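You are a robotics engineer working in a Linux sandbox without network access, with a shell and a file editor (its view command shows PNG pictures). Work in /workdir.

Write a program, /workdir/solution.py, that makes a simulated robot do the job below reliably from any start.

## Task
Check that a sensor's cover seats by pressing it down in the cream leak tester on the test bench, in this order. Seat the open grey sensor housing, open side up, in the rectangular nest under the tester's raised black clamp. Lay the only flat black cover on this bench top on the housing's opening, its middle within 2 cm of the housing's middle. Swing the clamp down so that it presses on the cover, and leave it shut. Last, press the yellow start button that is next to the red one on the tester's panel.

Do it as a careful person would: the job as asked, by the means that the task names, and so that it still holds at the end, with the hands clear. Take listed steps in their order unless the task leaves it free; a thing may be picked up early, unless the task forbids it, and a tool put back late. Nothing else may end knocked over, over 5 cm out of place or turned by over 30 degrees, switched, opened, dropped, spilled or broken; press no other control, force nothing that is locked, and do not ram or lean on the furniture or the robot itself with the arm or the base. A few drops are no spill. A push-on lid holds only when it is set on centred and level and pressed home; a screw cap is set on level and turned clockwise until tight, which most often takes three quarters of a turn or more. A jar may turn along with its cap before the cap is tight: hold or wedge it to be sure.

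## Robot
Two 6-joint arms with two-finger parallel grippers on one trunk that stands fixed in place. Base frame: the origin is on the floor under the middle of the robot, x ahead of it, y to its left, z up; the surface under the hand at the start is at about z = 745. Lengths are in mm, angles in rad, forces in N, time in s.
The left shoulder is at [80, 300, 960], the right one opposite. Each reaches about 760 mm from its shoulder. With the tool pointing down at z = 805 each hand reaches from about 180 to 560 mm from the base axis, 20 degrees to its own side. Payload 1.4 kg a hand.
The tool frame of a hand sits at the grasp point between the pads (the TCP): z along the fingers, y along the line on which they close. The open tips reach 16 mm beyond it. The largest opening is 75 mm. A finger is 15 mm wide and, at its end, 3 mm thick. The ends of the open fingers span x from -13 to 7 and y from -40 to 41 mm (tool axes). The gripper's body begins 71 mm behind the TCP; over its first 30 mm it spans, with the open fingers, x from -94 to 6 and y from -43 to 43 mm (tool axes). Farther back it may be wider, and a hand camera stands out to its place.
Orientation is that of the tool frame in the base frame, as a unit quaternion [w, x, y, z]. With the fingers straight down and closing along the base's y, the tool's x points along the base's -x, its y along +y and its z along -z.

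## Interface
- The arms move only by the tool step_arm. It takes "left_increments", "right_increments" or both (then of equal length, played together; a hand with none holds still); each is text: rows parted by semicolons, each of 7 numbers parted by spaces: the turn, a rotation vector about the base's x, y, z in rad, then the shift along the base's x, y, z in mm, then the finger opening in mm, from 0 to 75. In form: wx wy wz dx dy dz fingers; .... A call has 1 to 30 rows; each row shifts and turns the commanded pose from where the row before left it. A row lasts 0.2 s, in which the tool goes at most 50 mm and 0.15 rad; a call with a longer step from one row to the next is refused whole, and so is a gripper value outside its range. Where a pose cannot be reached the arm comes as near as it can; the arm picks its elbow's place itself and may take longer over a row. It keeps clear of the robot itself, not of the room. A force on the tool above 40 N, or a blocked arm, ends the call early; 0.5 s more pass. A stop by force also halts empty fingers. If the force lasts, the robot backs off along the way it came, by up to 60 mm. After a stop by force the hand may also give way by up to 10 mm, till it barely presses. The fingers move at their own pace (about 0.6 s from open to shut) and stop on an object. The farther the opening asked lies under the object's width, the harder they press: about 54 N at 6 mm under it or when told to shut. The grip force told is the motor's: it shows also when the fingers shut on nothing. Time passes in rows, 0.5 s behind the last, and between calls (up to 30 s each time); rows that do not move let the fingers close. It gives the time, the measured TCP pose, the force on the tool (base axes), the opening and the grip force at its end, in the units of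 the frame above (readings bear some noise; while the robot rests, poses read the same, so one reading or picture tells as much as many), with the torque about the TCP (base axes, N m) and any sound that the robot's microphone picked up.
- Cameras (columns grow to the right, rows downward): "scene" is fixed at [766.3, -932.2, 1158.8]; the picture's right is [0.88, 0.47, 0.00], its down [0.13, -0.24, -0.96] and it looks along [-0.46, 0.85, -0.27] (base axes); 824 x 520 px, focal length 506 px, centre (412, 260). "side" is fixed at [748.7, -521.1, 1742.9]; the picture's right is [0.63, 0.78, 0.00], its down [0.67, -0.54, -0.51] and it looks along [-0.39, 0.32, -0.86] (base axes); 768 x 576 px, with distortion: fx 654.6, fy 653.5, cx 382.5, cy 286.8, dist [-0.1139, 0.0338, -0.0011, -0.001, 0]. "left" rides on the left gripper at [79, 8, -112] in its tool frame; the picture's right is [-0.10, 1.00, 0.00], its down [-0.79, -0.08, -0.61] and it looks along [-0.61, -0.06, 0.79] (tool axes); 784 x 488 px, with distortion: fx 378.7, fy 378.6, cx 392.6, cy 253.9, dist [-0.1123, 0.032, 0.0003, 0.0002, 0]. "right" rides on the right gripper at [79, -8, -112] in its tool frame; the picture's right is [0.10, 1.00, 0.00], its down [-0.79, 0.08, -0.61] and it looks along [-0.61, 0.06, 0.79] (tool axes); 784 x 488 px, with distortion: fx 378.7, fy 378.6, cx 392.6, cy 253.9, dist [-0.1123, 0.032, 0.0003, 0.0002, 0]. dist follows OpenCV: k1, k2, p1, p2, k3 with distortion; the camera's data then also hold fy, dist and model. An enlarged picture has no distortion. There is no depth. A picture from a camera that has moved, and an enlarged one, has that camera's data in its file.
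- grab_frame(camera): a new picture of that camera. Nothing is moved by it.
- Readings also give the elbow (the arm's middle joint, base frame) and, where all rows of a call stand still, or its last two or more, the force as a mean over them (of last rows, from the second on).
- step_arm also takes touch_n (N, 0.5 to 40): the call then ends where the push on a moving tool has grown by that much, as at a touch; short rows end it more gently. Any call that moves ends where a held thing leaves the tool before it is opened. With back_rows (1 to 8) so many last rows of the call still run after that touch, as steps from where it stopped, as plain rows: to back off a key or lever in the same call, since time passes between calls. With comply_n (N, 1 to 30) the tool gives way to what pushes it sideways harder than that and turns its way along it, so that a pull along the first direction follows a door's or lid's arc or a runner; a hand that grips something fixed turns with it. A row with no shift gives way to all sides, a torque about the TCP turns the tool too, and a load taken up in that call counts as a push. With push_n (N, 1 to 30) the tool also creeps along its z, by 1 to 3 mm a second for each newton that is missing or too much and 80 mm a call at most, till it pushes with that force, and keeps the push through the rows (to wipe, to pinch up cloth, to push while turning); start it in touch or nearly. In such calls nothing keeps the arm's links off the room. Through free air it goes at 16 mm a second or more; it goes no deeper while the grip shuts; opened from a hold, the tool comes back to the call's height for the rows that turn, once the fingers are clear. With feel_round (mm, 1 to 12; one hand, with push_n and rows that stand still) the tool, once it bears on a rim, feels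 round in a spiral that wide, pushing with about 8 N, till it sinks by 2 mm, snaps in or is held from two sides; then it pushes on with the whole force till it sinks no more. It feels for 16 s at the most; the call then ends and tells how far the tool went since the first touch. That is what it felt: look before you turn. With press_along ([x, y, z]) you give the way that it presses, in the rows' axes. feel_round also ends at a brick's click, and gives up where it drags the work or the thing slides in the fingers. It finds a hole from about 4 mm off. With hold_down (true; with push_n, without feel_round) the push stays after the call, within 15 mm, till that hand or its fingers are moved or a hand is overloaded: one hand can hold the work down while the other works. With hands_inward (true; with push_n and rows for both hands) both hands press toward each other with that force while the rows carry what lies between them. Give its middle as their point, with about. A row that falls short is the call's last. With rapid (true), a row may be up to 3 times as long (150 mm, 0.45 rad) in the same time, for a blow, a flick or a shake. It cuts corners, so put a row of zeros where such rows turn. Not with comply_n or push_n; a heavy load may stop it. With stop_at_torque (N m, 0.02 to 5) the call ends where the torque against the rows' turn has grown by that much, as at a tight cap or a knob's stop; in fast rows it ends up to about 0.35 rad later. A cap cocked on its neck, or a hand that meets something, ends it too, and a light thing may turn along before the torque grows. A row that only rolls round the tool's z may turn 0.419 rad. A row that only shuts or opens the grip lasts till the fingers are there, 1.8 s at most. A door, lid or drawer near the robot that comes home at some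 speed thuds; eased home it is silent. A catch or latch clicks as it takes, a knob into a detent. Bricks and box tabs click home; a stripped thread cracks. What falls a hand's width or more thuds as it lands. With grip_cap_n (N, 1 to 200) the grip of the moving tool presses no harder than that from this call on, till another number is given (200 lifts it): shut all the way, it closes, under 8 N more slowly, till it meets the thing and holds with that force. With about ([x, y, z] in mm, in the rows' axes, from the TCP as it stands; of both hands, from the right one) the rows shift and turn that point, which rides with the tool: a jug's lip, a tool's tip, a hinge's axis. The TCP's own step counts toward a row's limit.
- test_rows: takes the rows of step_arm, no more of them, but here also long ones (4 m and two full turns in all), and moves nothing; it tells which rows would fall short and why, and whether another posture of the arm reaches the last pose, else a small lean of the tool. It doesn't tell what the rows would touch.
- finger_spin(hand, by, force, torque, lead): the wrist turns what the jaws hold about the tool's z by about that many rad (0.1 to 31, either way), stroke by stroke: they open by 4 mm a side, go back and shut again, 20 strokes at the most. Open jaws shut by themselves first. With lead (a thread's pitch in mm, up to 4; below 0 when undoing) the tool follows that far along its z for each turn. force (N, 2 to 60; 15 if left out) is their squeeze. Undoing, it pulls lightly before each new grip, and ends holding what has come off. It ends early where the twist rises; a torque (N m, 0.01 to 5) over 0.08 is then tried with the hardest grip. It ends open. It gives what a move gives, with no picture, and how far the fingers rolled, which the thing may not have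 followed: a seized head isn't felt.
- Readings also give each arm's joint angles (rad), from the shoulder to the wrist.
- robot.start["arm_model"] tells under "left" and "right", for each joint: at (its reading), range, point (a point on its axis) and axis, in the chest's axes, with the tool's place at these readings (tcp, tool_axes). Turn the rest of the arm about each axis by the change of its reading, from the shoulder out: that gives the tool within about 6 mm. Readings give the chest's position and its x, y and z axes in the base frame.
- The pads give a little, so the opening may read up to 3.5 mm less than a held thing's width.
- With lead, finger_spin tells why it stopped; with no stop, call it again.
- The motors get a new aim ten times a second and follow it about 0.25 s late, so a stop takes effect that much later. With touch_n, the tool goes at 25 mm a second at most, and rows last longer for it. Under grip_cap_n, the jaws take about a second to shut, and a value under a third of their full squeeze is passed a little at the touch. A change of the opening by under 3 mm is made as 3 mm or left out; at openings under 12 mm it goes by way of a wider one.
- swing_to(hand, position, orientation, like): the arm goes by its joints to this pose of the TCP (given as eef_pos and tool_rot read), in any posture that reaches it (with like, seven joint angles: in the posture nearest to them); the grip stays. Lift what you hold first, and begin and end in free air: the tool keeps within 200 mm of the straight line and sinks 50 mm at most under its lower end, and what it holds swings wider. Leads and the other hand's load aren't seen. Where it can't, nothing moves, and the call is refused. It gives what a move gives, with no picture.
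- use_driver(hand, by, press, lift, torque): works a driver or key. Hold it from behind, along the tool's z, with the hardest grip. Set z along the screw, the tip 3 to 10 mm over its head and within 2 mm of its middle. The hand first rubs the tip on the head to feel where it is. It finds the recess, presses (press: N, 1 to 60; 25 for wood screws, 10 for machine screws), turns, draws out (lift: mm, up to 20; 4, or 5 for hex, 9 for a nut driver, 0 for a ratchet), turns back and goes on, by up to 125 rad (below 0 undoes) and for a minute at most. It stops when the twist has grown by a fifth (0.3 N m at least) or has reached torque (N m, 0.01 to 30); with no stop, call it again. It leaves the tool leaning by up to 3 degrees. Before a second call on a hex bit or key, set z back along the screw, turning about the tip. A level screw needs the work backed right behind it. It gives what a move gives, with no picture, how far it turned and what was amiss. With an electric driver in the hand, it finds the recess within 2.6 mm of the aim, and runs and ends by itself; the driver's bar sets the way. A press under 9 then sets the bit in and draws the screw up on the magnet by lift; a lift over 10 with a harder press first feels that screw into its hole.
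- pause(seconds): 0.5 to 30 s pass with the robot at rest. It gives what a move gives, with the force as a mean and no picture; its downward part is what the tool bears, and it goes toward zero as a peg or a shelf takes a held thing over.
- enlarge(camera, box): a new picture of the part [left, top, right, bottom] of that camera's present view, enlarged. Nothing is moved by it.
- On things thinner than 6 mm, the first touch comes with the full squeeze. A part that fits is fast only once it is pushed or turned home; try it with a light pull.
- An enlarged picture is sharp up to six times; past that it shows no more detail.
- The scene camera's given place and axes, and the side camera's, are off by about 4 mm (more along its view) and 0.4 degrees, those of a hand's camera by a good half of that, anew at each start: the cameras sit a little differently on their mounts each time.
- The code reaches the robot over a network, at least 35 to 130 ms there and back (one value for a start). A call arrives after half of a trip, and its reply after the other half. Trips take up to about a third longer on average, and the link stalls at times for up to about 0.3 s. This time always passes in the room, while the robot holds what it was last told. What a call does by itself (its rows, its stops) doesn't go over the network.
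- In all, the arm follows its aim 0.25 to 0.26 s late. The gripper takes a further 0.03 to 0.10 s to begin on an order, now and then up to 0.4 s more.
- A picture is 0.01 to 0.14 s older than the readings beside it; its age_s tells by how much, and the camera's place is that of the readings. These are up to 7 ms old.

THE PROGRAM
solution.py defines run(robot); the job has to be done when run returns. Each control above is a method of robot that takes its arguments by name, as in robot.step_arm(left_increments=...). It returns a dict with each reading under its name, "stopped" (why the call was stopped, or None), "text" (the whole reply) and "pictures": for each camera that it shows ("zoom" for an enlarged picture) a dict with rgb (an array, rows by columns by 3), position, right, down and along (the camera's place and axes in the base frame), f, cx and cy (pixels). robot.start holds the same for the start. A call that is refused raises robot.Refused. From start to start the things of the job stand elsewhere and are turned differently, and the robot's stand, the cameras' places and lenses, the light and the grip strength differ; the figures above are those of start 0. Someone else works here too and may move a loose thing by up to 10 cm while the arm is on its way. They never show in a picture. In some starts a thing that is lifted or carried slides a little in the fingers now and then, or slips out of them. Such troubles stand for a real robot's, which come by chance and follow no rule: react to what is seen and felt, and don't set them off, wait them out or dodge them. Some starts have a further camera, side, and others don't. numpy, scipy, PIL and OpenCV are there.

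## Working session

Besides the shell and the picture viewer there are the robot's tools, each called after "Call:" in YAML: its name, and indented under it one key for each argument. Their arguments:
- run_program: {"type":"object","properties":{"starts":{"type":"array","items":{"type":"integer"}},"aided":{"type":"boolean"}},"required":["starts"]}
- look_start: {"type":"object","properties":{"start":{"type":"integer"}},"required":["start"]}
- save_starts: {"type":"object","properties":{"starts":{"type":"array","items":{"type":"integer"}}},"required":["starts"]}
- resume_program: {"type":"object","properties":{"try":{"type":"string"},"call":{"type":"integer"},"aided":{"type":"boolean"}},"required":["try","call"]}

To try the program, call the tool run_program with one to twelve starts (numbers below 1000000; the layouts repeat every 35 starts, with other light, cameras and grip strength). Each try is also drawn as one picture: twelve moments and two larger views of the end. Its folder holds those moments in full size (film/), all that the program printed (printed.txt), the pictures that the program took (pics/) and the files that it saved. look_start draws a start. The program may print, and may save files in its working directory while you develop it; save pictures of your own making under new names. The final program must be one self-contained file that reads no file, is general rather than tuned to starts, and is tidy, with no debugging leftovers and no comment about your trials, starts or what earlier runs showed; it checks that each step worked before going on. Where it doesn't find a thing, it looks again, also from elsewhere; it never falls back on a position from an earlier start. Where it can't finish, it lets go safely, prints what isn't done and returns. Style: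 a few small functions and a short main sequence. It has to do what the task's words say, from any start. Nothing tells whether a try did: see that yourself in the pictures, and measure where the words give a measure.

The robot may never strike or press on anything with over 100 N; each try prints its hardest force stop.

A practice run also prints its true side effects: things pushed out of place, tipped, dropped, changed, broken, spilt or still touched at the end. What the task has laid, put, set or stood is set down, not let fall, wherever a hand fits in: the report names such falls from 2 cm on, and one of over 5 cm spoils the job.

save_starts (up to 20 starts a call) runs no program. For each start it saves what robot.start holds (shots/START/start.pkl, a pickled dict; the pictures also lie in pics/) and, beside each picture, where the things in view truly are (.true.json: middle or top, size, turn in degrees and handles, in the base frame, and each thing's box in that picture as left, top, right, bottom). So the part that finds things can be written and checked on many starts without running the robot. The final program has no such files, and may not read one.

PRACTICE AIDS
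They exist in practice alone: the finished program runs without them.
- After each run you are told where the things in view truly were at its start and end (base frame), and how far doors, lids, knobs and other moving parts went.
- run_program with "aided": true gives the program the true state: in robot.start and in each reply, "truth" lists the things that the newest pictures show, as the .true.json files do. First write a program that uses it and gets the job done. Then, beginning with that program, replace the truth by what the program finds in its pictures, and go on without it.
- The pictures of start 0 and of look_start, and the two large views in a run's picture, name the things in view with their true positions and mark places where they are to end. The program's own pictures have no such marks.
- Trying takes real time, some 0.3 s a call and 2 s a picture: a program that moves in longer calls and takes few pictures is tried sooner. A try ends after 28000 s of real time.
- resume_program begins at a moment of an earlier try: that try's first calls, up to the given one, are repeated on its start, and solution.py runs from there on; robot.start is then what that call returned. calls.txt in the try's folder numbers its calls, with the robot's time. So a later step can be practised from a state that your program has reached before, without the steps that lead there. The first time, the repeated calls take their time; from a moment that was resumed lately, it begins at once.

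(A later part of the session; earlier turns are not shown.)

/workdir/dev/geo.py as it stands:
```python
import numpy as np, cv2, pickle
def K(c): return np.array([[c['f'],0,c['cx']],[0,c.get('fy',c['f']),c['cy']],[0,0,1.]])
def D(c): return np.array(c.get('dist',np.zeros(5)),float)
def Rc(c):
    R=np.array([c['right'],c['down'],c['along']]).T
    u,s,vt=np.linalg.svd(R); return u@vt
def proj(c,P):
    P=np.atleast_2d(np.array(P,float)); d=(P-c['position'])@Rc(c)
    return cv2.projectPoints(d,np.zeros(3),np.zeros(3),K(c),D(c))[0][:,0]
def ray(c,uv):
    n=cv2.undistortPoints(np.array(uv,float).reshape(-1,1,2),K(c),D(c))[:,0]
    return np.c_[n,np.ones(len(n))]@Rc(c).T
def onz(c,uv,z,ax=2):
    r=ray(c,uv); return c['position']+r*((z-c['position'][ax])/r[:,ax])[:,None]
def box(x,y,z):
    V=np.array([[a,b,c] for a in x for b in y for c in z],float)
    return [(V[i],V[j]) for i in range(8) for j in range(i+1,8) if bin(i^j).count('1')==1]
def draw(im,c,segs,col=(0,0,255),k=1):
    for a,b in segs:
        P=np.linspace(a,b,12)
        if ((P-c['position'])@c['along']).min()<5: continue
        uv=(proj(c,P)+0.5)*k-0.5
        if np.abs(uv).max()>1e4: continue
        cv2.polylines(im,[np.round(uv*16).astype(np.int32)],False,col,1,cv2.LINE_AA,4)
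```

```bash
cd /workdir && cat dev/edge0.py && cat solution.py
```

```text
import sys; sys.path.insert(0,'dev')
from geo import *
from explib import quatR
from scipy.spatial.transform import Rotation as Rot
from scipy.ndimage import gaussian_filter1d
def pj(c,Pc):
    x=Pc[...,0]/Pc[...,2]; y=Pc[...,1]/Pc[...,2]; k1,k2,p1,p2,k3=D(c); r=x*x+y*y; s=1+r*(k1+r*(k2+r*k3))
    return np.stack([c['cx']+c['f']*(x*s+2*p1*x*y+p2*(r+2*x*x)),c['cy']+c.get('fy',c['f'])*(y*s+p1*(r+2*y*y)+2*p2*x*y)],-1)
def feats(rgb):
    f=cv2.GaussianBlur(rgb.astype(np.float32),(0,0),0.7)+12
    l=np.log(f); return np.dstack([l.mean(2),1.5*(l[...,1]-l[...,0])])
def rect(x0,x1,y0,y1,z): 
    V=np.array([[x0,y0,z],[x1,y0,z],[x1,y1,z],[x0,y1,z]],float); return [(V[i],V[(i+1)%4]) for i in range(4)]
DIM=dict(px0=-90,px1=130,py=100,pz=20,nx=38,ny=58.8,nz=35.8,ix=29.9,iy=50.9,fz=30,bx0=72.4,bx1=101,by=29.8,bz=71.2)
def fixture(d):
    g=type('G',(),d)
    segs=rect(g.px0,g.px1,-g.py,g.py,g.pz)+rect(g.px0,g.px1,-g.py,g.py,1.5)+rect(-g.nx,g.nx,-g.ny,g.ny,g.nz)+rect(-g.nx,g.nx,-g.ny,g.ny,g.pz)+rect(-g.ix,g.ix,-g.iy,g.iy,g.nz)+rect(-g.ix,g.ix,-g.iy,g.iy,g.fz)+box((g.bx0,g.bx1),(-g.by,g.by),(g.pz,g.bz))
    boxes=[((g.px0,-g.py,0),(g.px1,g.py,g.pz)),((-g.nx,-g.ny,g.pz),(-g.ix,g.ny,g.nz)),((g.ix,-g.ny,g.pz),(g.nx,g.ny,g.nz)),((-g.nx,-g.ny,g.pz),(g.nx,-g.iy,g.nz)),((-g.nx,g.iy,g.pz),(g.nx,g.ny,g.nz)),((g.bx0,-g.by,g.pz),(g.bx1,g.by,g.bz)),((76,-23,73),(92,23,188)),((48,-33,141),(78,33,189))]
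    return np.array(segs),np.array(boxes,float)
def hidden(P,o,boxes):
    d=o-P; h=np.zeros(len(P),bool)
    for lo,hi in boxes:
        t0=(lo+.3-P)/d; t1=(hi-.3-P)/d
        a=np.minimum(t0,t1).max(1); b=np.maximum(t0,t1).min(1); h|=(a<b)&(b>0)&(a<1)
    return h
def handmask(c,w,pad=7):
    m=np.zeros(c['rgb'].shape[:2],np.uint8); T=c['tool']
    def hull(P): cv2.fillPoly(m,[cv2.convexHull(np.int32(pj(c,(np.array(P,float)-T[1])@T[0])))],1)
    for s in(-1,1):
        y=lambda t:s*(w/2+t)
        hull([(7,y(0),16),(7,y(3),16),(-7,y(0),16),(-7,y(3),16),(7,y(8),-12),(7,y(0),-12),(-26,y(0),-12),(-26,y(5),-12)])
        hull([(7,y(8),-12),(7,y(0),-12),(-26,y(0),-12),(7,y(25),-50),(7,y(25),-71),(7,y(0),-71),(-55,y(0),-50),(-55,y(25),-71)])
    hull([(x,y,z) for x in(7,-30) for y in(-w/2-25,-w/2+35) for z in(-62,-72)])
    hull([(x,y,z) for x in(2,-30) for y in(-45,45) for z in(-69,-85)])
    return cv2.dilate(m,np.ones((2*pad+1,)*2,np.uint8))
def samples(segs,step=4):
    P=[];T=[];I=[]
    for i,(a,b) in enumerate(segs):
        n=max(2,int(np.linalg.norm(b-a)/step)); t=(np.arange(n)+.5)/n
        P.append(a+t[:,None]*(b-a)); T.append(np.tile((b-a)/np.linalg.norm(b-a),(n,1))); I+=[i]*n
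    return np.vstack(P),np.vstack(T),np.array(I)
def visible(c,R,t,P,boxes,mask):
    Pc=(P-t)@R; ok=Pc[:,2]>20; Pc[~ok,2]=20; uv=pj(c,Pc); H,W=mask.shape
    ok&=(uv[:,0]>4)&(uv[:,0]<W-5)&(uv[:,1]>4)&(uv[:,1]<H-5)
    ok[ok]=mask[uv[ok,1].astype(int),uv[ok,0].astype(int)]==0
    ok[ok]=~hidden(P[ok],t,boxes); return ok
def normals(c,R,t,P,T):
    uv=pj(c,(P-t)@R); d=pj(c,(P+T-t)@R)-uv; d/=np.linalg.norm(d,axis=1)[:,None]; return uv,d,d[:,::-1]*[1,-1]
def search(F,uv,d,n,r):
    s=np.arange(-r-1,r+1.01,.5)
    G=uv[:,None,None]+n[:,None,None]*s[None,:,None,None]+d[:,None,None]*np.array([-2,-1,0,1,2])[None,None,:,None]
    G=G.astype(np.float32).reshape(len(uv),-1,2)
    v=cv2.remap(F,G[...,0],G[...,1],cv2.INTER_LINEAR,borderMode=cv2.BORDER_REPLICATE).reshape(len(uv),len(s),5,-1).mean(2)
    g=np.linalg.norm(v[:,2:]-v[:,:-2],axis=2); s=s[1:-1]
    pk=(g[:,1:-1]>=g[:,2:])&(g[:,1:-1]>g[:,:-2]); m=g[:,1:-1]
    off=s[1:-1]+.25*(g[:,:-2]-g[:,2:])/np.minimum(g[:,:-2]+g[:,2:]-2*m,-1e-6)
    sc=pk*(m>0.025)*np.minimum(m,0.15)*np.exp(-.5*(off/(0.6*r))**2); k=sc.argmax(1); i=np.arange(len(uv))
    return off[i,k],sc[i,k]>0,m[i,k]
def move(R,t,x,piv): 
    Q=Rot.from_rotvec(x[:3]).as_matrix(); return Q@R,piv+Q@(t-piv)+x[3:]
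def coarse(c,F,R,t,P,T,piv,span=6):
    uv,d,n=normals(c,R,t,P,T); Fb=cv2.GaussianBlur(F,(0,0),2)
    gx=cv2.Sobel(Fb,-1,1,0)/8; gy=cv2.Sobel(Fb,-1,0,1)/8; best=(-1,)
    a=np.radians(np.arange(-span,span+.1,.6)); 
    for rz in np.radians(np.arange(-span,span+.1,1.5)):
        X=np.array([[i,j,rz] for i in a for j in a]); Q=Rot.from_rotvec(X@R.T).as_matrix()
        tt=piv+Q@(t-piv); U=pj(c,np.einsum('kpi,kij->kpj',P[None]-tt[:,None],Q@R)).astype(np.float32)
        g=cv2.remap(gx,U[...,0],U[...,1],1)*n[None,:,0,None]+cv2.remap(gy,U[...,0],U[...,1],1)*n[None,:,1,None]
        s=np.minimum(np.linalg.norm(g,axis=2),.04).mean(1); k=s.argmax()
        if s[k]>best[0]: best=(s[k],Q[k]@R,tt[k])
    return best[1:]
def track(c,F,R,t,segs,boxes,mask,piv,radii=(8,5,3,2,2)):
    P0,T0,I0=samples(segs)
    for r in radii:
        ok=visible(c,R,t,P0,boxes,mask); P,T,I=P0[ok],T0[ok],I0[ok]
        uv,d,n=normals(c,R,t,P,T); off,good,m=search(F,uv,d,n,r); tgt=(uv*n).sum(1)+off
        for it in range(4):
            f=lambda x:(pj(c,(P-move(R,t,x,piv)[1])@move(R,t,x,piv)[0])*n).sum(1)-tgt
            e=f(np.zeros(6)); J=np.array([(f(np.eye(6)[i]*h)-e)/h for i,h in enumerate([1e-4]*3+[.01]*3)]).T
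            w=good/(1+(e/(r/4))**2); H=J.T@(w[:,None]*J)+np.diag([100]*3+[.01]*3)
            R,t=move(R,t,-np.linalg.solve(H,J.T@(w*e)),piv)
    return R,t,dict(P=P,I=I,n=n,tgt=tgt,good=good,e=e,H=H,m=m)
def view(l):
    s=l['side']; c=dict(l['reply']['pictures'][s]); p=np.array(l['last'][s+'_eef_pos']); R=quatR(l['last'][s+'_tool_rot'])
    c['tool']=(R.T@Rc(c),R.T@(c['position']-p)); c['tcp']=p; c['Rt']=R; c['w']=l['last'][s+'_gripper_width']; c['q']=l['last'][s+'_joint angles']; return c
def overlay(c,R,t,segs,info=None):
    im=c['rgb'][:,:,::-1].copy(); cc=dict(c); cc['position']=t; cc['right'],cc['down'],cc['along']=R.T
    if info is None: draw(im,cc,segs)
    else:
        for p,g,e in zip(pj(c,(info['P']-t)@R),info['good'],info['e']): im[int(round(p[1])),int(round(p[0]))]=(0,255,255) if g and abs(e)<1 else (0,0,255)
    return im
if __name__=='__main__':
    from mont import mont
    np.set_printoptions(precision=1,suppress=True,linewidth=150)
    out={}
    for run in ('006_start8','006_start0'):
        L=pickle.load(open(f'runs/{run}/log.pkl','rb')); N=np.array([*L[-1]['truth']['leak tester nest']['top'][:2],745]); segs,boxes=fixture(DIM); ims=[]
        for l in L[:-1]:
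            c=view(l); F=feats(c['rgb']); mask=handmask(c,c['w']); R,t=Rc(c),c['position']-N; piv=c['tcp']-N
            P,T,I=samples(segs,8); ok=visible(c,R,t,P,boxes,mask)
            R1,t1=coarse(c,F,R,t,P[ok],T[ok],piv)
            R1,t1,info=track(c,F,R1,t1,segs,boxes,mask,piv)
            Q=R1@R.T; dp=t1+Q@(piv-t)-piv; rv=np.degrees(Rot.from_matrix(Q).as_rotvec())
            inl=info['good']&(np.abs(info['e'])<1)
            print(l['tag'],'rot',rv,'tool',c['Rt'].T@rv,'dp',dp,len(inl),'inl %.2f rms %.2f'%(inl.mean(),info['e'][inl].std()))
            im=overlay(c,R1,t1,segs,info); im[(cv2.morphologyEx(mask,cv2.MORPH_GRADIENT,np.ones((2,2),np.uint8))>0)]=(255,0,0); ims.append(im)
            del c['rgb']; out[run,l['tag']]=(c,R1,t1,info,N,l['side'])
        mont([ims[i] for i in (0,6,9,14)],f'dev/{run}.png',2,1)
    pickle.dump(out,open('dev/fits.pkl','wb'))
import numpy as np, pickle, time
from scipy.spatial.transform import Rotation as Rot
LOG=[]
def quatR(q): return Rot.from_quat([q[1],q[2],q[3],q[0]]).as_matrix()
def toolR(yaw=0,pitch=0,roll=0):
    # yaw about z, pitch>0: fingers lean forward
    return (Rot.from_euler('z',yaw,degrees=True)*Rot.from_euler('y',-pitch,degrees=True)*Rot.from_euler('x',roll,degrees=True)).as_matrix()@np.diag([-1.,1,-1])
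class A:
    def __init__(s,robot,side):
        s.r=robot; s.side=side; s.last=robot.start; s.w=75; s.cp,s.cR=s.pose()
    def pose(s): return np.array(s.last[s.side+'_eef_pos']),quatR(s.last[s.side+'_tool_rot'])
    def rows(s,rows,tag='',**kw):
        txt='; '.join(' '.join('%.4f'%v for v in r) for r in rows)
        s.last=s.r.step_arm(**{s.side+'_increments':txt},**kw)
        s.show(tag); return s.last
    def show(s,tag):
        l=s.last;p,R=s.pose()
        print(tag,'t',l['clock'],'p',p,'eul',np.round(Rot.from_matrix(R@np.diag([-1.,1,-1])).as_euler('ZYX',degrees=True),1),'F',l[s.side+'_ft_force'],'w',l[s.side+'_gripper_width'],l[s.side+'_grasp_force'],'q',l[s.side+'_joint angles'],'stop',l['stopped'],list(l.get('pictures',{})))
    def go(s,p,R=None,w=None,v=30,tag='',**kw):
        p0,R0=s.cp,s.cR
        if R is None: R=R0
        s.cp,s.cR=np.array(p,float),R
        if w is not None: s.w=w
        rv=Rot.from_matrix(R@R0.T).as_rotvec(); d=np.array(p)-p0
        n=int(max(1,np.ceil(np.linalg.norm(d)/v),np.ceil(np.linalg.norm(rv)/0.13)))
        while n>0:
            k=min(n,30)
            s.rows([[*(rv/n),*(d/n),s.w]]*k,tag=tag,**kw); rv=rv*(1-k/n); d=d*(1-k/n); n-=k
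    def snap(s,tag='',cam=None):
        r=s.r.grab_frame(camera=cam or s.side)
        LOG.append(dict(tag=tag,side=s.side,cam=cam or s.side,reply=r,cmd=(s.cp,s.cR),last={k:v for k,v in s.last.items() if k!='pictures'}))
        return r
def save(): pickle.dump(LOG,open('log.pkl','wb'))
def state(a,tag):
    r=a.snap(tag,'scene'); T={t['name']:t for t in r['truth']}
    print('   clamp',T.get('leak tester clamp',{}).get('now'),'btn',T.get('leak tester start button',{}).get('now'), [l for l in a.last['text'].split('\n') if 'sound' in l or 'hear' in l or 'stop' in l])
def run(robot):
    T={t['name']:t for t in robot.start['truth']}
    N=np.array(T['leak tester nest']['top']); N[2]=0
    a=A(robot,'right')
    R=toolR(0,45); z=R[:,2]; x=R[:,0]
    def lever(th,L,h):
        t=np.radians(th); return N+[85-L*np.cos(t)+h*np.sin(t),0,826+L*np.sin(t)+h*np.cos(t)]
    def tcp(th):
        # the front corner of the tips lies on or behind the lever's back
        b=np.radians(max(0,th-45)); L=88
        return lever(th,L,5+(104-L)*np.tan(b))-16*z-7*x
    a.go(N+[-40,0,960],R,w=28,tag='pre'); a.snap('pre')
    a.go(tcp(85)+[8,0,40],tag='above'); a.snap('above')
    a.go(tcp(85)+[8,0,0],tag='in',v=10); a.snap('in'); state(a,'in')
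    for th in (80,70,60):
        a.go(tcp(th),tag=str(th),v=5); state(a,str(th))
    a.go(tcp(75),tag='back',v=5); robot.pause(seconds=2); state(a,'back')
    for th in (60,50,40,30):
        a.go(tcp(th),tag=str(th),v=5); state(a,str(th))
    a.go(tcp(45),tag='back',v=5); robot.pause(seconds=2); state(a,'back')
    for th in (30,20,10,5,0,-4,-8,-12):
        a.go(tcp(th),tag=str(th),v=5); state(a,str(th))
        if a.last['stopped']: break
    a.cp,a.cR=a.pose()
    a.go(a.cp+[-10,0,60],tag='up'); state(a,'up'); a.snap('up')
    R=toolR(0,70); z=R[:,2]
    B=N+[178,-35,995]
    a.go(B-16*z-[80,0,0],R,w=0,tag='btn'); a.snap('btn')
    a.go(B-16*z-[15,0,0],tag='btn1'); a.snap('btn1')
    for i in range(6):
        a.go(a.cp+[5,0,0],tag='push',v=2.5); state(a,'push')
        if a.last['stopped']: break
    a.snap('pushed')
    a.go(a.cp-[100,0,0],w=75,tag='off'); a.snap('off'); state(a,'off')
    robot.pause(seconds=5); a.snap('off2');state(a,'off2')
    save()
```

```bash
cd /workdir && cat dev/summ.py && python3 dev/summ.py | head -50; cat dev/jfit.py
```

```text
import json,glob,pickle,numpy as np
for s in range(40):
    T={}
    for f in glob.glob(f'shots/{s}/pics/*.true.json'):
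        for t in json.load(open(f))['things']: T[t['name']]=t
    st=pickle.load(open(f'shots/{s}/start.pkl','rb'))
    h=T.get('sensor housing',{});c=T.get('cover',{});n=T.get('leak tester nest',{});k=T.get('leak tester clamp',{})
    print(s,'H',h.get('centre'),h.get('yaw'),h.get('size'),'C',c.get('centre'),c.get('yaw'),c.get('size'),'N',n.get('top'),n.get('yaw'),n.get('size'),'piv',k.get('pivot'),k.get('now'))
    print('    R',st['right_eef_pos'],'L',st['left_eef_pos'],list(st['pictures']),[ (x,T[x]['centre']) for x in T if 'leak' in x and 'nest' not in x and 'clamp' not in x])
0 H [434.0, -16.0, 756.0] -81.0 [96.0, 52.0, 22.0] C [438.0, -454.0, 746.0] -12.0 [72.0, 52.0, 3.0] N [490.0, -200.0, 775.0] -90.0 [102.0, 60.0] piv [575.0, -200.0, 826.0] 85.0
    R [397.7, -300.0, 885.0] L [305.4, 299.5, 885.5] ['scene', 'right', 'left', 'side'] [('leak tester power switch', [668.0, -395.0, 990.0])]
1 H [314.0, 88.0, 756.0] -85.0 [96.0, 52.0, 22.0] C [448.0, -464.0, 746.0] -62.0 [72.0, 52.0, 3.0] N [490.0, -200.0, 775.0] -90.0 [102.0, 60.0] piv [575.0, -200.0, 826.0] 85.0
    R [398.5, -297.7, 884.2] L [306.1, 300.0, 884.3] ['scene', 'right', 'left', 'side'] [('leak tester start button', [673.0, -235.0, 995.0]), ('leak tester power switch', [668.0, -395.0, 990.0])]
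2 H [412.0, 115.0, 756.0] -95.0 [96.0, 52.0, 22.0] C [357.0, -359.0, 746.0] -84.0 [72.0, 52.0, 3.0] N [490.0, -150.0, 775.0] -90.0 [102.0, 60.0] piv [575.0, -150.0, 826.0] 85.0
    R [399.3, -300.1, 884.9] L [305.9, 297.5, 885.4] ['scene', 'right', 'left', 'side'] [('leak tester start button', [673.0, -185.0, 995.0]), ('leak tester power switch', [668.0, -345.0, 990.0])]
3 H [493.0, 17.0, 756.0] -151.0 [96.0, 52.0, 22.0] C [504.0, -435.0, 746.0] -1.0 [72.0, 52.0, 3.0] N [540.0, -150.0, 775.0] -90.0 [102.0, 60.0] piv [625.0, -150.0, 826.0] 85.0
    R [394.4, -302.7, 884.6] L [393.8, 297.9, 891.6] ['scene', 'right', 'left', 'side'] [('leak tester start button', [723.0, -185.0, 995.0])]
4 H [374.0, -85.0, 756.0] -156.0 [96.0, 52.0, 22.0] C [393.0, -364.0, 746.0] -22.0 [72.0, 52.0, 3.0] N [540.0, -200.0, 775.0] -90.0 [102.0, 60.0] piv [625.0, -200.0, 826.0] 85.0
    R [397.8, -300.7, 884.8] L [397.7, 297.8, 885.8] ['scene', 'right', 'left', 'side'] [('leak tester start button', [723.0, -235.0, 995.0]), ('leak tester power switch', [718.0, -395.0, 990.0])]
5 H [435.0, 132.0, 756.0] -100.0 [96.0, 52.0, 22.0] C [441.0, -317.0, 746.0] -152.0 [72.0, 52.0, 3.0] N [540.0, -150.0, 775.0] -90.0 [102.0, 60.0] piv [625.0, -150.0, 826.0] 85.0
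    R [397.1, -300.6, 884.5] L [398.0, 300.4, 885.7] ['scene', 'right', 'left', 'side'] [('leak tester start button', [723.0, -185.0, 995.0])]
6 H [386.0, -51.0, 756.0] -89.0 [96.0, 52.0, 22.0] C [386.0, -466.0, 746.0] -166.0 [72.0, 52.0, 3.0] N [540.0, -150.0, 775.0] -90.0 [102.0, 60.0] piv [625.0, -150.0, 826.0] 85.0
    R [397.4, -300.0, 884.7] L [398.1, 299.3, 885.7] ['scene', 'right', 'left', 'side'] [('leak tester start button', [723.0, -185.0, 995.0])]
7 H [477.0, 90.0, 756.0] -38.0 [96.0, 52.0, 22.0] C [413.0, -415.0, 746.0] 52.0 [72.0, 52.0, 3.0] N [540.0, -150.0, 775.0] -90.0 [102.0, 60.0] piv [625.0, -150.0, 826.0] 85.0
    R [397.3, -302.9, 884.3] L [398.6, 303.3, 886.1] ['scene', 'right', 'left', 'side'] [('leak tester start button', [723.0, -185.0, 995.0])]
8 H [502.0, 86.0, 756.0] -132.0 [96.0, 52.0, 22.0] C [378.0, -219.0, 746.0] -112.0 [72.0, 52.0, 3.0] N [540.0, -100.0, 775.0] -90.0 [102.0, 60.0] piv [625.0, -100.0, 826.0] 85.0
    R [396.6, -299.8, 884.3] L [397.4, 302.8, 884.9] ['scene', 'right', 'left', 'side'] [('leak tester start button', [723.0, -135.0, 995.0])]
9 H [446.0, 63.0, 756.0] -119.0 [96.0, 52.0, 22.0] C [465.0, -334.0, 746.0] 165.0 [72.0, 52.0, 3.0] N [540.0, -150.0, 775.0] -90.0 [102.0, 60.0] piv [625.0, -150.0, 826.0] 85.0
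    R [394.1, -299.6, 884.5] L [396.8, 299.5, 884.5] ['scene', 'right', 'left', 'side'] [('leak tester start button', [723.0, -185.0, 995.0])]
10 H [323.0, 42.0, 756.0] -43.0 [96.0, 52.0, 22.0] C [342.0, -381.0, 746.0] -167.0 [72.0, 52.0, 3.0] N [490.0, -150.0, 775.0] -90.0 [102.0, 60.0] piv [575.0, -150.0, 826.0] 85.0
    R [397.6, -299.9, 884.8] L [304.9, 302.5, 884.9] ['scene', 'right', 'left', 'side'] [('leak tester start button', [673.0, -185.0, 995.0]), ('leak tester power switch', [668.0, -345.0, 990.0])]
11 H [402.0, 132.0, 756.0] 173.0 [96.0, 52.0, 22.0] C [343.0, -523.0, 746.0] 68.0 [72.0, 52.0, 3.0] N [490.0, -200.0, 775.0] -90.0 [102.0, 60.0] piv [575.0, -200.0, 826.0] 85.0
    R [397.5, -298.8, 884.6] L [305.3, 300.1, 885.3] ['scene', 'right', 'left', 'side'] [('leak tester start button', [673.0, -235.0, 995.0]), ('leak tester power switch', [668.0, -395.0, 990.0])]
12 H [467.0, 150.0, 756.0] 29.0 [96.0, 52.0, 22.0] C [469.0, -362.0, 746.0] -138.0 [72.0, 52.0, 3.0] N [540.0, -100.0, 775.0] -90.0 [102.0, 60.0] piv [625.0, -100.0, 826.0] 85.0
    R [398.4, -299.3, 884.0] L [393.9, 299.7, 892.1] ['scene', 'right', 'left', 'side'] [('leak tester start button', [723.0, -135.0, 995.0])]
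13 H [441.0, 100.0, 756.0] -18.0 [96.0, 52.0, 22.0] C [462.0, -314.0, 746.0] -157.0 [72.0, 52.0, 3.0] N [540.0, -100.0, 775.0] -90.0 [102.0, 60.0] piv [625.0, -100.0, 826.0] 85.0
    R [393.8, -300.6, 884.2] L [398.0, 301.0, 884.5] ['scene', 'right', 'left', 'side'] [('leak tester start button', [723.0, -135.0, 995.0])]
14 H [402.0, 112.0, 756.0] -78.0 [96.0, 52.0, 22.0] C [510.0, -302.0, 746.0] -133.0 [72.0, 52.0, 3.0] N [540.0, -150.0, 775.0] -90.0 [102.0, 60.0] piv [625.0, -150.0, 826.0] 85.0
    R [397.4, -299.2, 884.4] L [397.9, 300.7, 886.1] ['scene', 'right', 'left', 'side'] [('leak tester start button', [723.0, -185.0, 995.0]), ('leak tester power switch', [718.0, -345.0, 990.0])]
15 H [489.0, 219.0, 756.0] 46.0 [96.0, 52.0, 22.0] C [380.0, -183.0, 746.0] -127.0 [72.0, 52.0, 3.0] N [540.0, -100.0, 775.0] -90.0 [102.0, 60.0] piv [625.0, -100.0, 826.0] 85.0
    R [397.6, -302.5, 884.6] L [394.1, 301.1, 891.0] ['scene', 'right', 'left', 'side'] [('leak tester start button', [723.0, -135.0, 995.0])]
16 H [393.0, 142.0, 756.0] -7.0 [96.0, 52.0, 22.0] C [365.0, -345.0, 746.0] 7.0 [72.0, 52.0, 3.0] N [540.0, -150.0, 775.0] -90.0 [102.0, 60.0] piv [625.0, -150.0, 826.0] 85.0
    R [398.4, -300.7, 884.6] L [398.7, 300.4, 885.8] ['scene', 'right', 'left', 'side'] [('leak tester start button', [723.0, -185.0, 995.0])]
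17 H [420.0, 8.0, 756.0] -166.0 [96.0, 52.0, 22.0] C [398.0, -382.0, 746.0] -49.0 [72.0, 52.0, 3.0] N [540.0, -150.0, 775.0] -90.0 [102.0, 60.0] piv [625.0, -150.0, 826.0] 85.0
    R [398.1, -300.9, 884.5] L [398.1, 301.3, 885.8] ['scene', 'right', 'left', 'side'] []
18 H [398.0, 130.0, 756.0] -150.0 [96.0, 52.0, 22.0] C [396.0, -394.0, 746.0] 59.0 [72.0, 52.0, 3.0] N [490.0, -150.0, 775.0] -90.0 [102.0, 60.0] piv [575.0, -150.0, 826.0] 85.0
    R [399.0, -302.8, 884.5] L [306.8, 299.7, 884.7] ['scene', 'right', 'left', 'side'] []
19 H [423.0, 170.0, 756.0] -27.0 [96.0, 52.0, 22.0] C [493.0, -396.0, 746.0] -97.0 [72.0, 52.0, 3.0] N [540.0, -100.0, 775.0] -90.0 [102.0, 60.0] piv [625.0, -100.0, 826.0] 85.0
    R [396.5, -299.1, 884.3] L [399.5, 299.5, 885.1] ['scene', 'right', 'left', 'side'] [('leak tester start button', [723.0, -135.0, 995.0])]
20 H [415.0, -13.0, 756.0] -38.0 [96.0, 52.0, 22.0] C [422.0, -385.0, 746.0] -130.0 [72.0, 52.0, 3.0] N [490.0, -200.0, 775.0] -90.0 [102.0, 60.0] piv [575.0, -200.0, 826.0] 85.0
    R [397.6, -302.7, 884.6] L [305.2, 299.9, 884.9] ['scene', 'right', 'left', 'side'] [('leak tester power switch', [668.0, -395.0, 990.0])]
21 H [478.0, 118.0, 756.0] 125.0 [96.0, 52.0, 22.0] C [370.0, -380.0, 746.0] -124.0 [72.0, 52.0, 3.0] N [540.0, -100.0, 775.0] -90.0 [102.0, 60.0] piv [625.0, -100.0, 826.0] 85.0
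    R [395.2, -300.4, 884.8] L [398.2, 299.5, 885.5] ['scene', 'right', 'left', 'side'] [('leak tester start button', [723.0, -135.0, 995.0])]
22 H [407.0, 86.0, 756.0] -152.0 [96.0, 52.0, 22.0] C [407.0, -427.0, 746.0] -39.0 [72.0, 52.0, 3.0] N [490.0, -150.0, 775.0] -90.0 [102.0, 60.0] piv [575.0, -150.0, 826.0] 85.0
    R [397.2, -300.6, 884.5] L [306.1, 300.6, 884.8] ['scene', 'right', 'left', 'side'] [('leak tester start button', [673.0, -185.0, 995.0]), ('leak tester power switch', [668.0, -345.0, 990.0])]
23 H [383.0, -31.0, 756.0] -160.0 [96.0, 52.0, 22.0] C [473.0, -377.0, 746.0] -85.0 [72.0, 52.0, 3.0] N [540.0, -200.0, 775.0] -90.0 [102.0, 60.0] piv [625.0, -200.0, 826.0] 85.0
    R [397.5, -300.7, 884.8] L [398.2, 296.7, 885.5] ['scene', 'right', 'left', 'side'] [('leak tester start button', [723.0, -235.0, 995.0])]
24 H [409.0, -83.0, 756.0] 89.0 [96.0, 52.0, 22.0] C [495.0, -468.0, 746.0] 49.0 [72.0, 52.0, 3.0] N [540.0, -150.0, 775.0] -90.0 [102.0, 60.0] piv [625.0, -150.0, 826.0] 85.0
    R [398.5, -303.1, 884.5] L [393.9, 299.9, 889.8] ['scene', 'right', 'left', 'side'] [('leak tester start button', [723.0, -185.0, 995.0]), ('leak tester power switch', [718.0, -345.0, 990.0])]
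from edge0 import *
from kin import *
from scipy.optimize import least_squares
import warnings; warnings.simplefilter('ignore')
np.set_printoptions(precision=1,suppress=True,linewidth=170)
segs,boxes=fixture(DIM)
def fitview(c,N):
    F=feats(c['rgb']); mask=handmask(c,c['w']); R,t=Rc(c),c['position']-N; piv=c['tcp']-N
    P,T,I=samples(segs,8); ok=visible(c,R,t,P,boxes,mask)
    R1,t1=coarse(c,F,R,t,P[ok],T[ok],piv); R1,t1,info=track(c,F,R1,t1,segs,boxes,mask,piv,(8,5,3,3,2,2,2))
    return R1,t1+N,(info['good']&(abs(info['e'])<1)).mean()
def blobs(c):
    f=c['rgb'].astype(float); r,g,b=f[...,0],f[...,1],f[...,2]; out={}
    for name,m in (('red',(r>1.9*g)&(r>70)),('yel',(b<0.45*g)&(r>g)&(g>0.55*r)&(r>70))):
        n,lab,stt,cen=cv2.connectedComponentsWithStats(m.astype(np.uint8)); out[name]=[(cen[i],stt[i,4]) for i in range(1,n) if stt[i,4]>60 and .75<stt[i,2]/stt[i,3]<1.33 and stt[i,4]>.7*stt[i,2]*stt[i,3]]
    return out
PAN={'yel':[(181,-35,250),(181,-240,250)],'red':[(181,30,250),(181,30,430),(181,-245,430)]}
for run,s in (('006_start8',8),('006_start0',0),('004_start4',4),('007_start13',13)):
    import json
    N=np.array([t for t in json.load(open(f'shots/{s}/pics/000_scene.true.json'))['things'] if 'nest' in t['name']][0]['top'])-[0,0,30]
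    st=pickle.load(open(f'shots/{s}/start.pkl','rb')); k=Kin(st['arm_model']['right'])
    L=[l for l in pickle.load(open(f'runs/{run}/log.pkl','rb')) if l.get('cam')=='right']
    V=[]
    for l in L:
        c=view(l); v=dict(c=c,tag=l['tag'],q=q6(c['q']))
        if c['along'][2]<-0.4:
            R,t,q=fitview(c,N)
            if q>.7: v['pose']=R,t
        pts=[]
        for name,bl in blobs(c).items():
            for cen,a in bl:
                for P in PAN[name]:
                    d=(np.array(P)+N-c['position'])@Rc(c)
                    if d[2]>50 and np.linalg.norm(pj(c,d)-cen)<40: pts.append((np.array(P)+N,cen))
        v['pts']=pts; V.append(v)
    def cam(x,v):
        c=v['c']; p0,R0=k.fk(v['q']); p1,R1=k.fk(v['q']+np.radians(x[:6])); Q=R1@R0.T
        p=c['tcp']+p1-p0; R=Q@c['Rt']
        return R@Rot.from_rotvec(np.radians(x[6:9])).as_matrix()@c['tool'][0], p+R@(c['tool'][1]+x[9:12]),p
    def res(x,show=False):
        r=list(x/np.array([3]*6+[.25]*3+[1.5]*3))
        for v in V:
            R,t,p=cam(x,v)
            if 'pose' in v:
                Q=v['pose'][0]@R.T; rv=np.degrees(Rot.from_matrix(Q).as_rotvec()); dp=v['pose'][1]+Q@(p-t)-p; r+=list(rv/.4)+list(dp/1.5)
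                if show and (np.abs(rv).max()>.6 or np.abs(dp).max()>2.5): print('  ',v['tag'],rv,dp)
            for P,cen in v['pts']:
                e=pj(v['c'],(P-t)@R)-cen; r+=list(e/4)
                if show: print('  ',v['tag'],'pt',P-N,e,'tcp shift',p-v['c']['tcp'])
        return np.array(r)
    o=least_squares(res,np.zeros(12),loss='soft_l1'); print(run,o.x,'rms',o.fun.std().round(2),sum('pose' in v for v in V)); res(o.x,True)
```

View /workdir/start0/pics/000_scene.png

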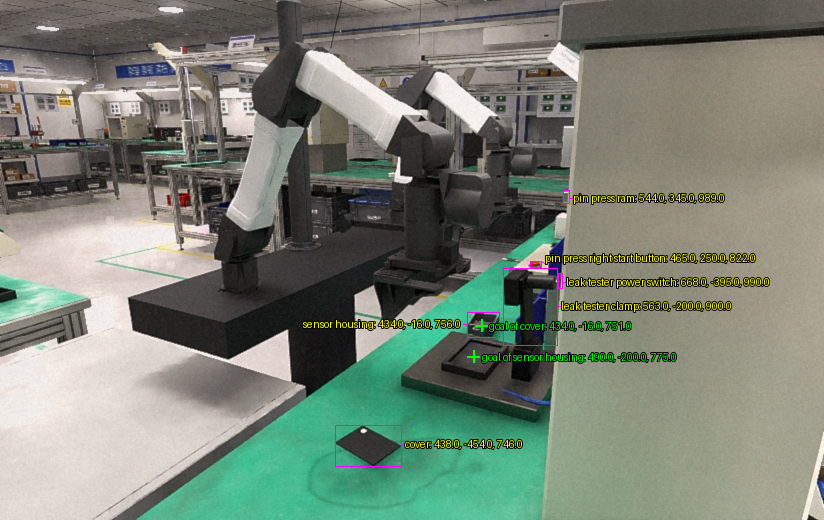

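View /workdir/dev/006_start8.png

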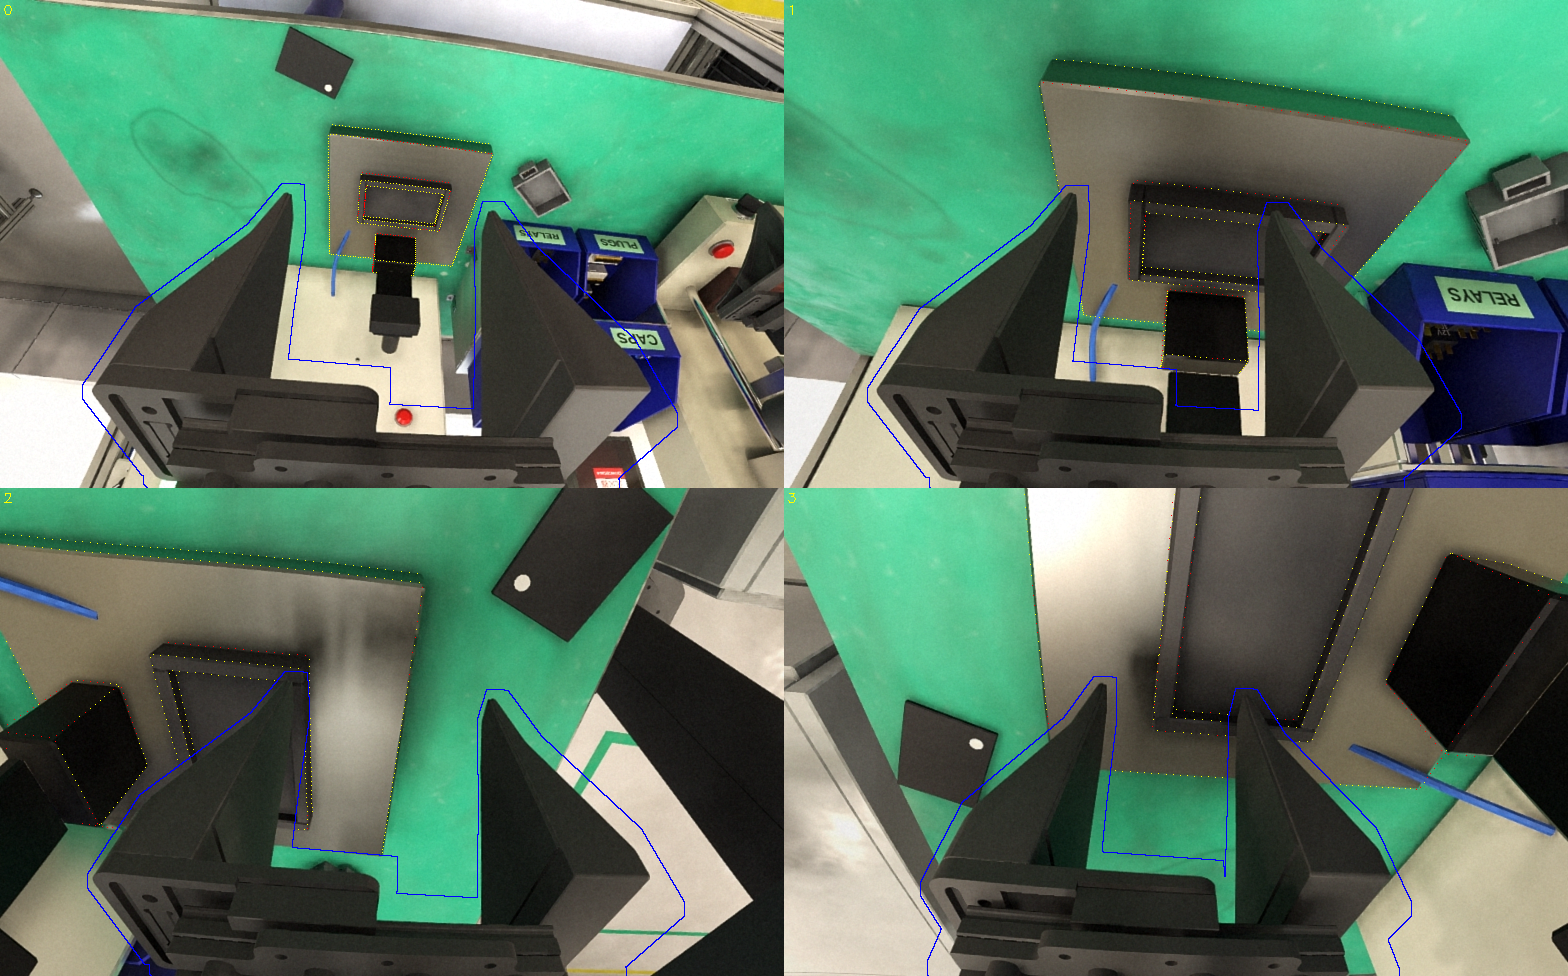

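```bash
cd /workdir && cat shots/0/pics/000_side.true.json | head -c 3000; echo; python3 dev/summ.py | grep -v '^ ' | tail -16 | cut -c1-170; python3 - <<'E'
import json,glob
names={}
for f in glob.glob('shots/*/pics/*.true.json'):
    for t in json.load(open(f))['things']: names.setdefault(t['name'],set()).add(int(f.split('/')[1]))
for k,v in names.items(): print(k,len(v),sorted(v)[:8])
E
```

```text
{"time_s": 0.0, "things": [{"name": "sensor housing", "centre": [434.0, -16.0, 756.0], "size": [96.0, 52.0, 22.0], "yaw": -81.0, "tilt": 0, "foot_top_z": [745.0, 767.0], "box": [472, 272, 522, 321]}, {"name": "leak tester nest", "top": [490.0, -200.0, 775.0], "size": [102.0, 60.0], "yaw": -90.0}, {"name": "cover", "centre": [438.0, -454.0, 746.0], "size": [72.0, 52.0, 3.0], "yaw": -12.0, "tilt": 0, "foot_top_z": [745.0, 748.0], "box": [267, 427, 315, 482]}, {"name": "leak tester clamp", "centre": [563.0, -200.0, 900.0], "handles": [[596.0, -200.0, 923.0]], "moves": "turns", "axis": [0.0, 1.0, 0.0], "pivot": [575.0, -200.0, 826.0], "now": 85.0, "shut_open": [0.0, 85.0], "box": [454, 347, 508, 416]}, {"name": "pin press power switch", "centre": [408.0, 265.0, 787.0], "handles": [[404.0, 265.0, 787.0]], "moves": "turns", "axis": [1.0, 0.0, 0.0], "pivot": [420.0, 265.0, 787.0], "now": 0.0, "shut_open": [0.0, 90.0], "box": [588, 188, 605, 203]}, {"name": "pin press right start button", "centre": [465.0, 250.0, 822.0], "handles": [[465.0, 250.0, 827.0]], "moves": "slides", "axis": [0.0, 0.0, -1.0], "now": -0.0, "shut_open": [0.0, 5.0], "box": [613, 202, 629, 216]}, {"name": "pin press left start button", "centre": [465.0, 470.0, 822.0], "handles": [[465.0, 470.0, 827.0]], "moves": "slides", "axis": [0.0, 0.0, -1.0], "now": -0.0, "shut_open": [0.0, 5.0], "box": [687, 147, 694, 156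]}, {"name": "pin press ram", "centre": [544.0, 345.0, 989.0], "moves": "slides", "axis": [0.0, 0.0, -1.0], "now": -0.0, "shut_open": [0.0, 68.0], "box": [686, 129, 755, 186]}, {"name": "leak tester power switch", "centre": [668.0, -395.0, 990.0], "handles": [[664.0, -395.0, 990.0]], "moves": "turns", "axis": [1.0, 0.0, 0.0], "pivot": [680.0, -395.0, 990.0], "now": 90.0, "shut_open": [0.0, 90.0]}, {"name": "connector pin row", "centre": [547.0, 141.0, 774.0], "moves": "slides", "axis": [0.0, 0.0, -1.0], "now": 0.0, "shut_open": [0.0, 6.0]}, {"name": "capacitor", "centre": [586.0, 162.0, 909.0], "size": [24.0, 24.0, 40.0], "yaw": -89.0, "tilt": 0, "foot_top_z": [889.0, 929.0], "box": [648, 240, 672, 265]}, {"name": "connector", "centre": [547.0, 141.0, 759.0], "size": [56.0, 32.0, 22.0], "yaw": -88.0, "tilt": 0, "foot_top_z": [748.0, 770.0]}, {"name": "capacitor", "centre": [586.0, 118.0, 909.0], "size": [24.0, 24.0, 40.0], "yaw": -88.0, "tilt": 0, "foot_top_z": [889.0, 929.0], "box": [636, 256, 653, 261]}, {"name": "relay", "centre": [553.0, -15.0, 765.0], "size": [28.0, 28.0, 34.0], "yaw": -91.0, "tilt": 0, "foot_top_z": [748.0, 782.0], "box": [543, 329, 551, 337]}, {"name": "capacitor", "centre": [632.0, 162.0, 909.0], "size": [24.0, 24.0, 40.0], "yaw": -88.0, "tilt": 0, "foot_top_z": [889.0, 929.0], "box": [685, 260, 694, 268]}, {"name": "connector", "centre": [603.0, 140.0, 759.0], "size": [56.0, 32.0, 22.0], "yaw": -88.0, "tilt": 0, "foot_top_z": [748.0, 770.0]}]}
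24 H [409.0, -83.0, 756.0] 89.0 [96.0, 52.0, 22.0] C [495.0, -468.0, 746.0] 49.0 [72.0, 52.0, 3.0] N [540.0, -150.0, 775.0] -90.0 [102.0, 60.0] piv [625.0, -150.0, 826.0]
25 H [451.0, 204.0, 756.0] -113.0 [96.0, 52.0, 22.0] C [482.0, -274.0, 746.0] -3.0 [72.0, 52.0, 3.0] N [540.0, -100.0, 775.0] -90.0 [102.0, 60.0] piv [625.0, -100.0, 826.
26 H [472.0, 171.0, 756.0] -42.0 [96.0, 52.0, 22.0] C [377.0, -342.0, 746.0] -170.0 [72.0, 52.0, 3.0] N [540.0, -100.0, 775.0] -90.0 [102.0, 60.0] piv [625.0, -100.0, 826
27 H [400.0, 131.0, 756.0] 22.0 [96.0, 52.0, 22.0] C [372.0, -257.0, 746.0] -125.0 [72.0, 52.0, 3.0] N [540.0, -150.0, 775.0] -90.0 [102.0, 60.0] piv [625.0, -150.0, 826.
28 H [455.0, -66.0, 756.0] 29.0 [96.0, 52.0, 22.0] C [469.0, -408.0, 746.0] 155.0 [72.0, 52.0, 3.0] N [540.0, -200.0, 775.0] -90.0 [102.0, 60.0] piv [625.0, -200.0, 826.0
29 H [493.0, 95.0, 756.0] 108.0 [96.0, 52.0, 22.0] C [388.0, -461.0, 746.0] -124.0 [72.0, 52.0, 3.0] N [540.0, -150.0, 775.0] -90.0 [102.0, 60.0] piv [625.0, -150.0, 826.
30 H [391.0, -138.0, 756.0] 124.0 [96.0, 52.0, 22.0] C [416.0, -442.0, 746.0] -179.0 [72.0, 52.0, 3.0] N [540.0, -200.0, 775.0] -90.0 [102.0, 60.0] piv [625.0, -200.0, 82
31 H [445.0, 103.0, 756.0] -74.0 [96.0, 52.0, 22.0] C [367.0, -233.0, 746.0] -30.0 [72.0, 52.0, 3.0] N [540.0, -100.0, 775.0] -90.0 [102.0, 60.0] piv [625.0, -100.0, 826.
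32 H [418.0, 71.0, 756.0] -118.0 [96.0, 52.0, 22.0] C [401.0, -291.0, 746.0] 179.0 [72.0, 52.0, 3.0] N [490.0, -150.0, 775.0] -90.0 [102.0, 60.0] piv [575.0, -150.0, 826.
33 H [446.0, 133.0, 756.0] 35.0 [96.0, 52.0, 22.0] C [461.0, -302.0, 746.0] 58.0 [72.0, 52.0, 3.0] N [540.0, -150.0, 775.0] -90.0 [102.0, 60.0] piv [625.0, -150.0, 826.0]
34 H [333.0, 167.0, 756.0] 179.0 [96.0, 52.0, 22.0] C [358.0, -213.0, 746.0] -74.0 [72.0, 52.0, 3.0] N [490.0, -150.0, 775.0] -90.0 [102.0, 60.0] piv [575.0, -150.0, 826.
35 H [434.0, -16.0, 756.0] -81.0 [96.0, 52.0, 22.0] C [438.0, -454.0, 746.0] -12.0 [72.0, 52.0, 3.0] N [490.0, -200.0, 775.0] -90.0 [102.0, 60.0] piv [575.0, -200.0, 826.
36 H [314.0, 88.0, 756.0] -85.0 [96.0, 52.0, 22.0] C [448.0, -464.0, 746.0] -62.0 [72.0, 52.0, 3.0] N [490.0, -200.0, 775.0] -90.0 [102.0, 60.0] piv [575.0, -200.0, 826.0
37 H [412.0, 115.0, 756.0] -95.0 [96.0, 52.0, 22.0] C [357.0, -359.0, 746.0] -84.0 [72.0, 52.0, 3.0] N [490.0, -150.0, 775.0] -90.0 [102.0, 60.0] piv [575.0, -150.0, 826.
38 H [493.0, 17.0, 756.0] -151.0 [96.0, 52.0, 22.0] C [504.0, -435.0, 746.0] -1.0 [72.0, 52.0, 3.0] N [540.0, -150.0, 775.0] -90.0 [102.0, 60.0] piv [625.0, -150.0, 826.0
39 H [374.0, -85.0, 756.0] -156.0 [96.0, 52.0, 22.0] C [393.0, -364.0, 746.0] -22.0 [72.0, 52.0, 3.0] N [540.0, -200.0, 775.0] -90.0 [102.0, 60.0] piv [625.0, -200.0, 826
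sensor housing 40 [0, 1, 2, 3, 4, 5, 6, 7]
leak tester nest 40 [0, 1, 2, 3, 4, 5, 6, 7]
cover 40 [0, 1, 2, 3, 4, 5, 6, 7]
leak tester clamp 40 [0, 1, 2, 3, 4, 5, 6, 7]
leak tester start button 34 [1, 2, 3, 4, 5, 6, 7, 8]
pin press power switch 40 [0, 1, 2, 3, 4, 5, 6, 7]
pin press right start button 40 [0, 1, 2, 3, 4, 5, 6, 7]
pin press ram 38 [0, 1, 2, 3, 4, 5, 6, 7]
capacitor 36 [0, 1, 2, 3, 4, 5, 7, 8]
pin press left start button 38 [0, 1, 2, 3, 4, 5, 6, 7]
connector pin row 38 [0, 1, 2, 3, 4, 5, 6, 7]
connector 36 [0, 1, 2, 3, 5, 6, 7, 8]
parts bin 30 [3, 4, 5, 6, 7, 8, 11, 12]
leak tester power switch 19 [0, 1, 2, 4, 10, 11, 14, 20]
relay 17 [0, 1, 6, 8, 11, 12, 13, 16]
spare scanner 3 [11, 20, 39]
heat sink 7 [14, 15, 19, 20, 24, 36, 39]
```

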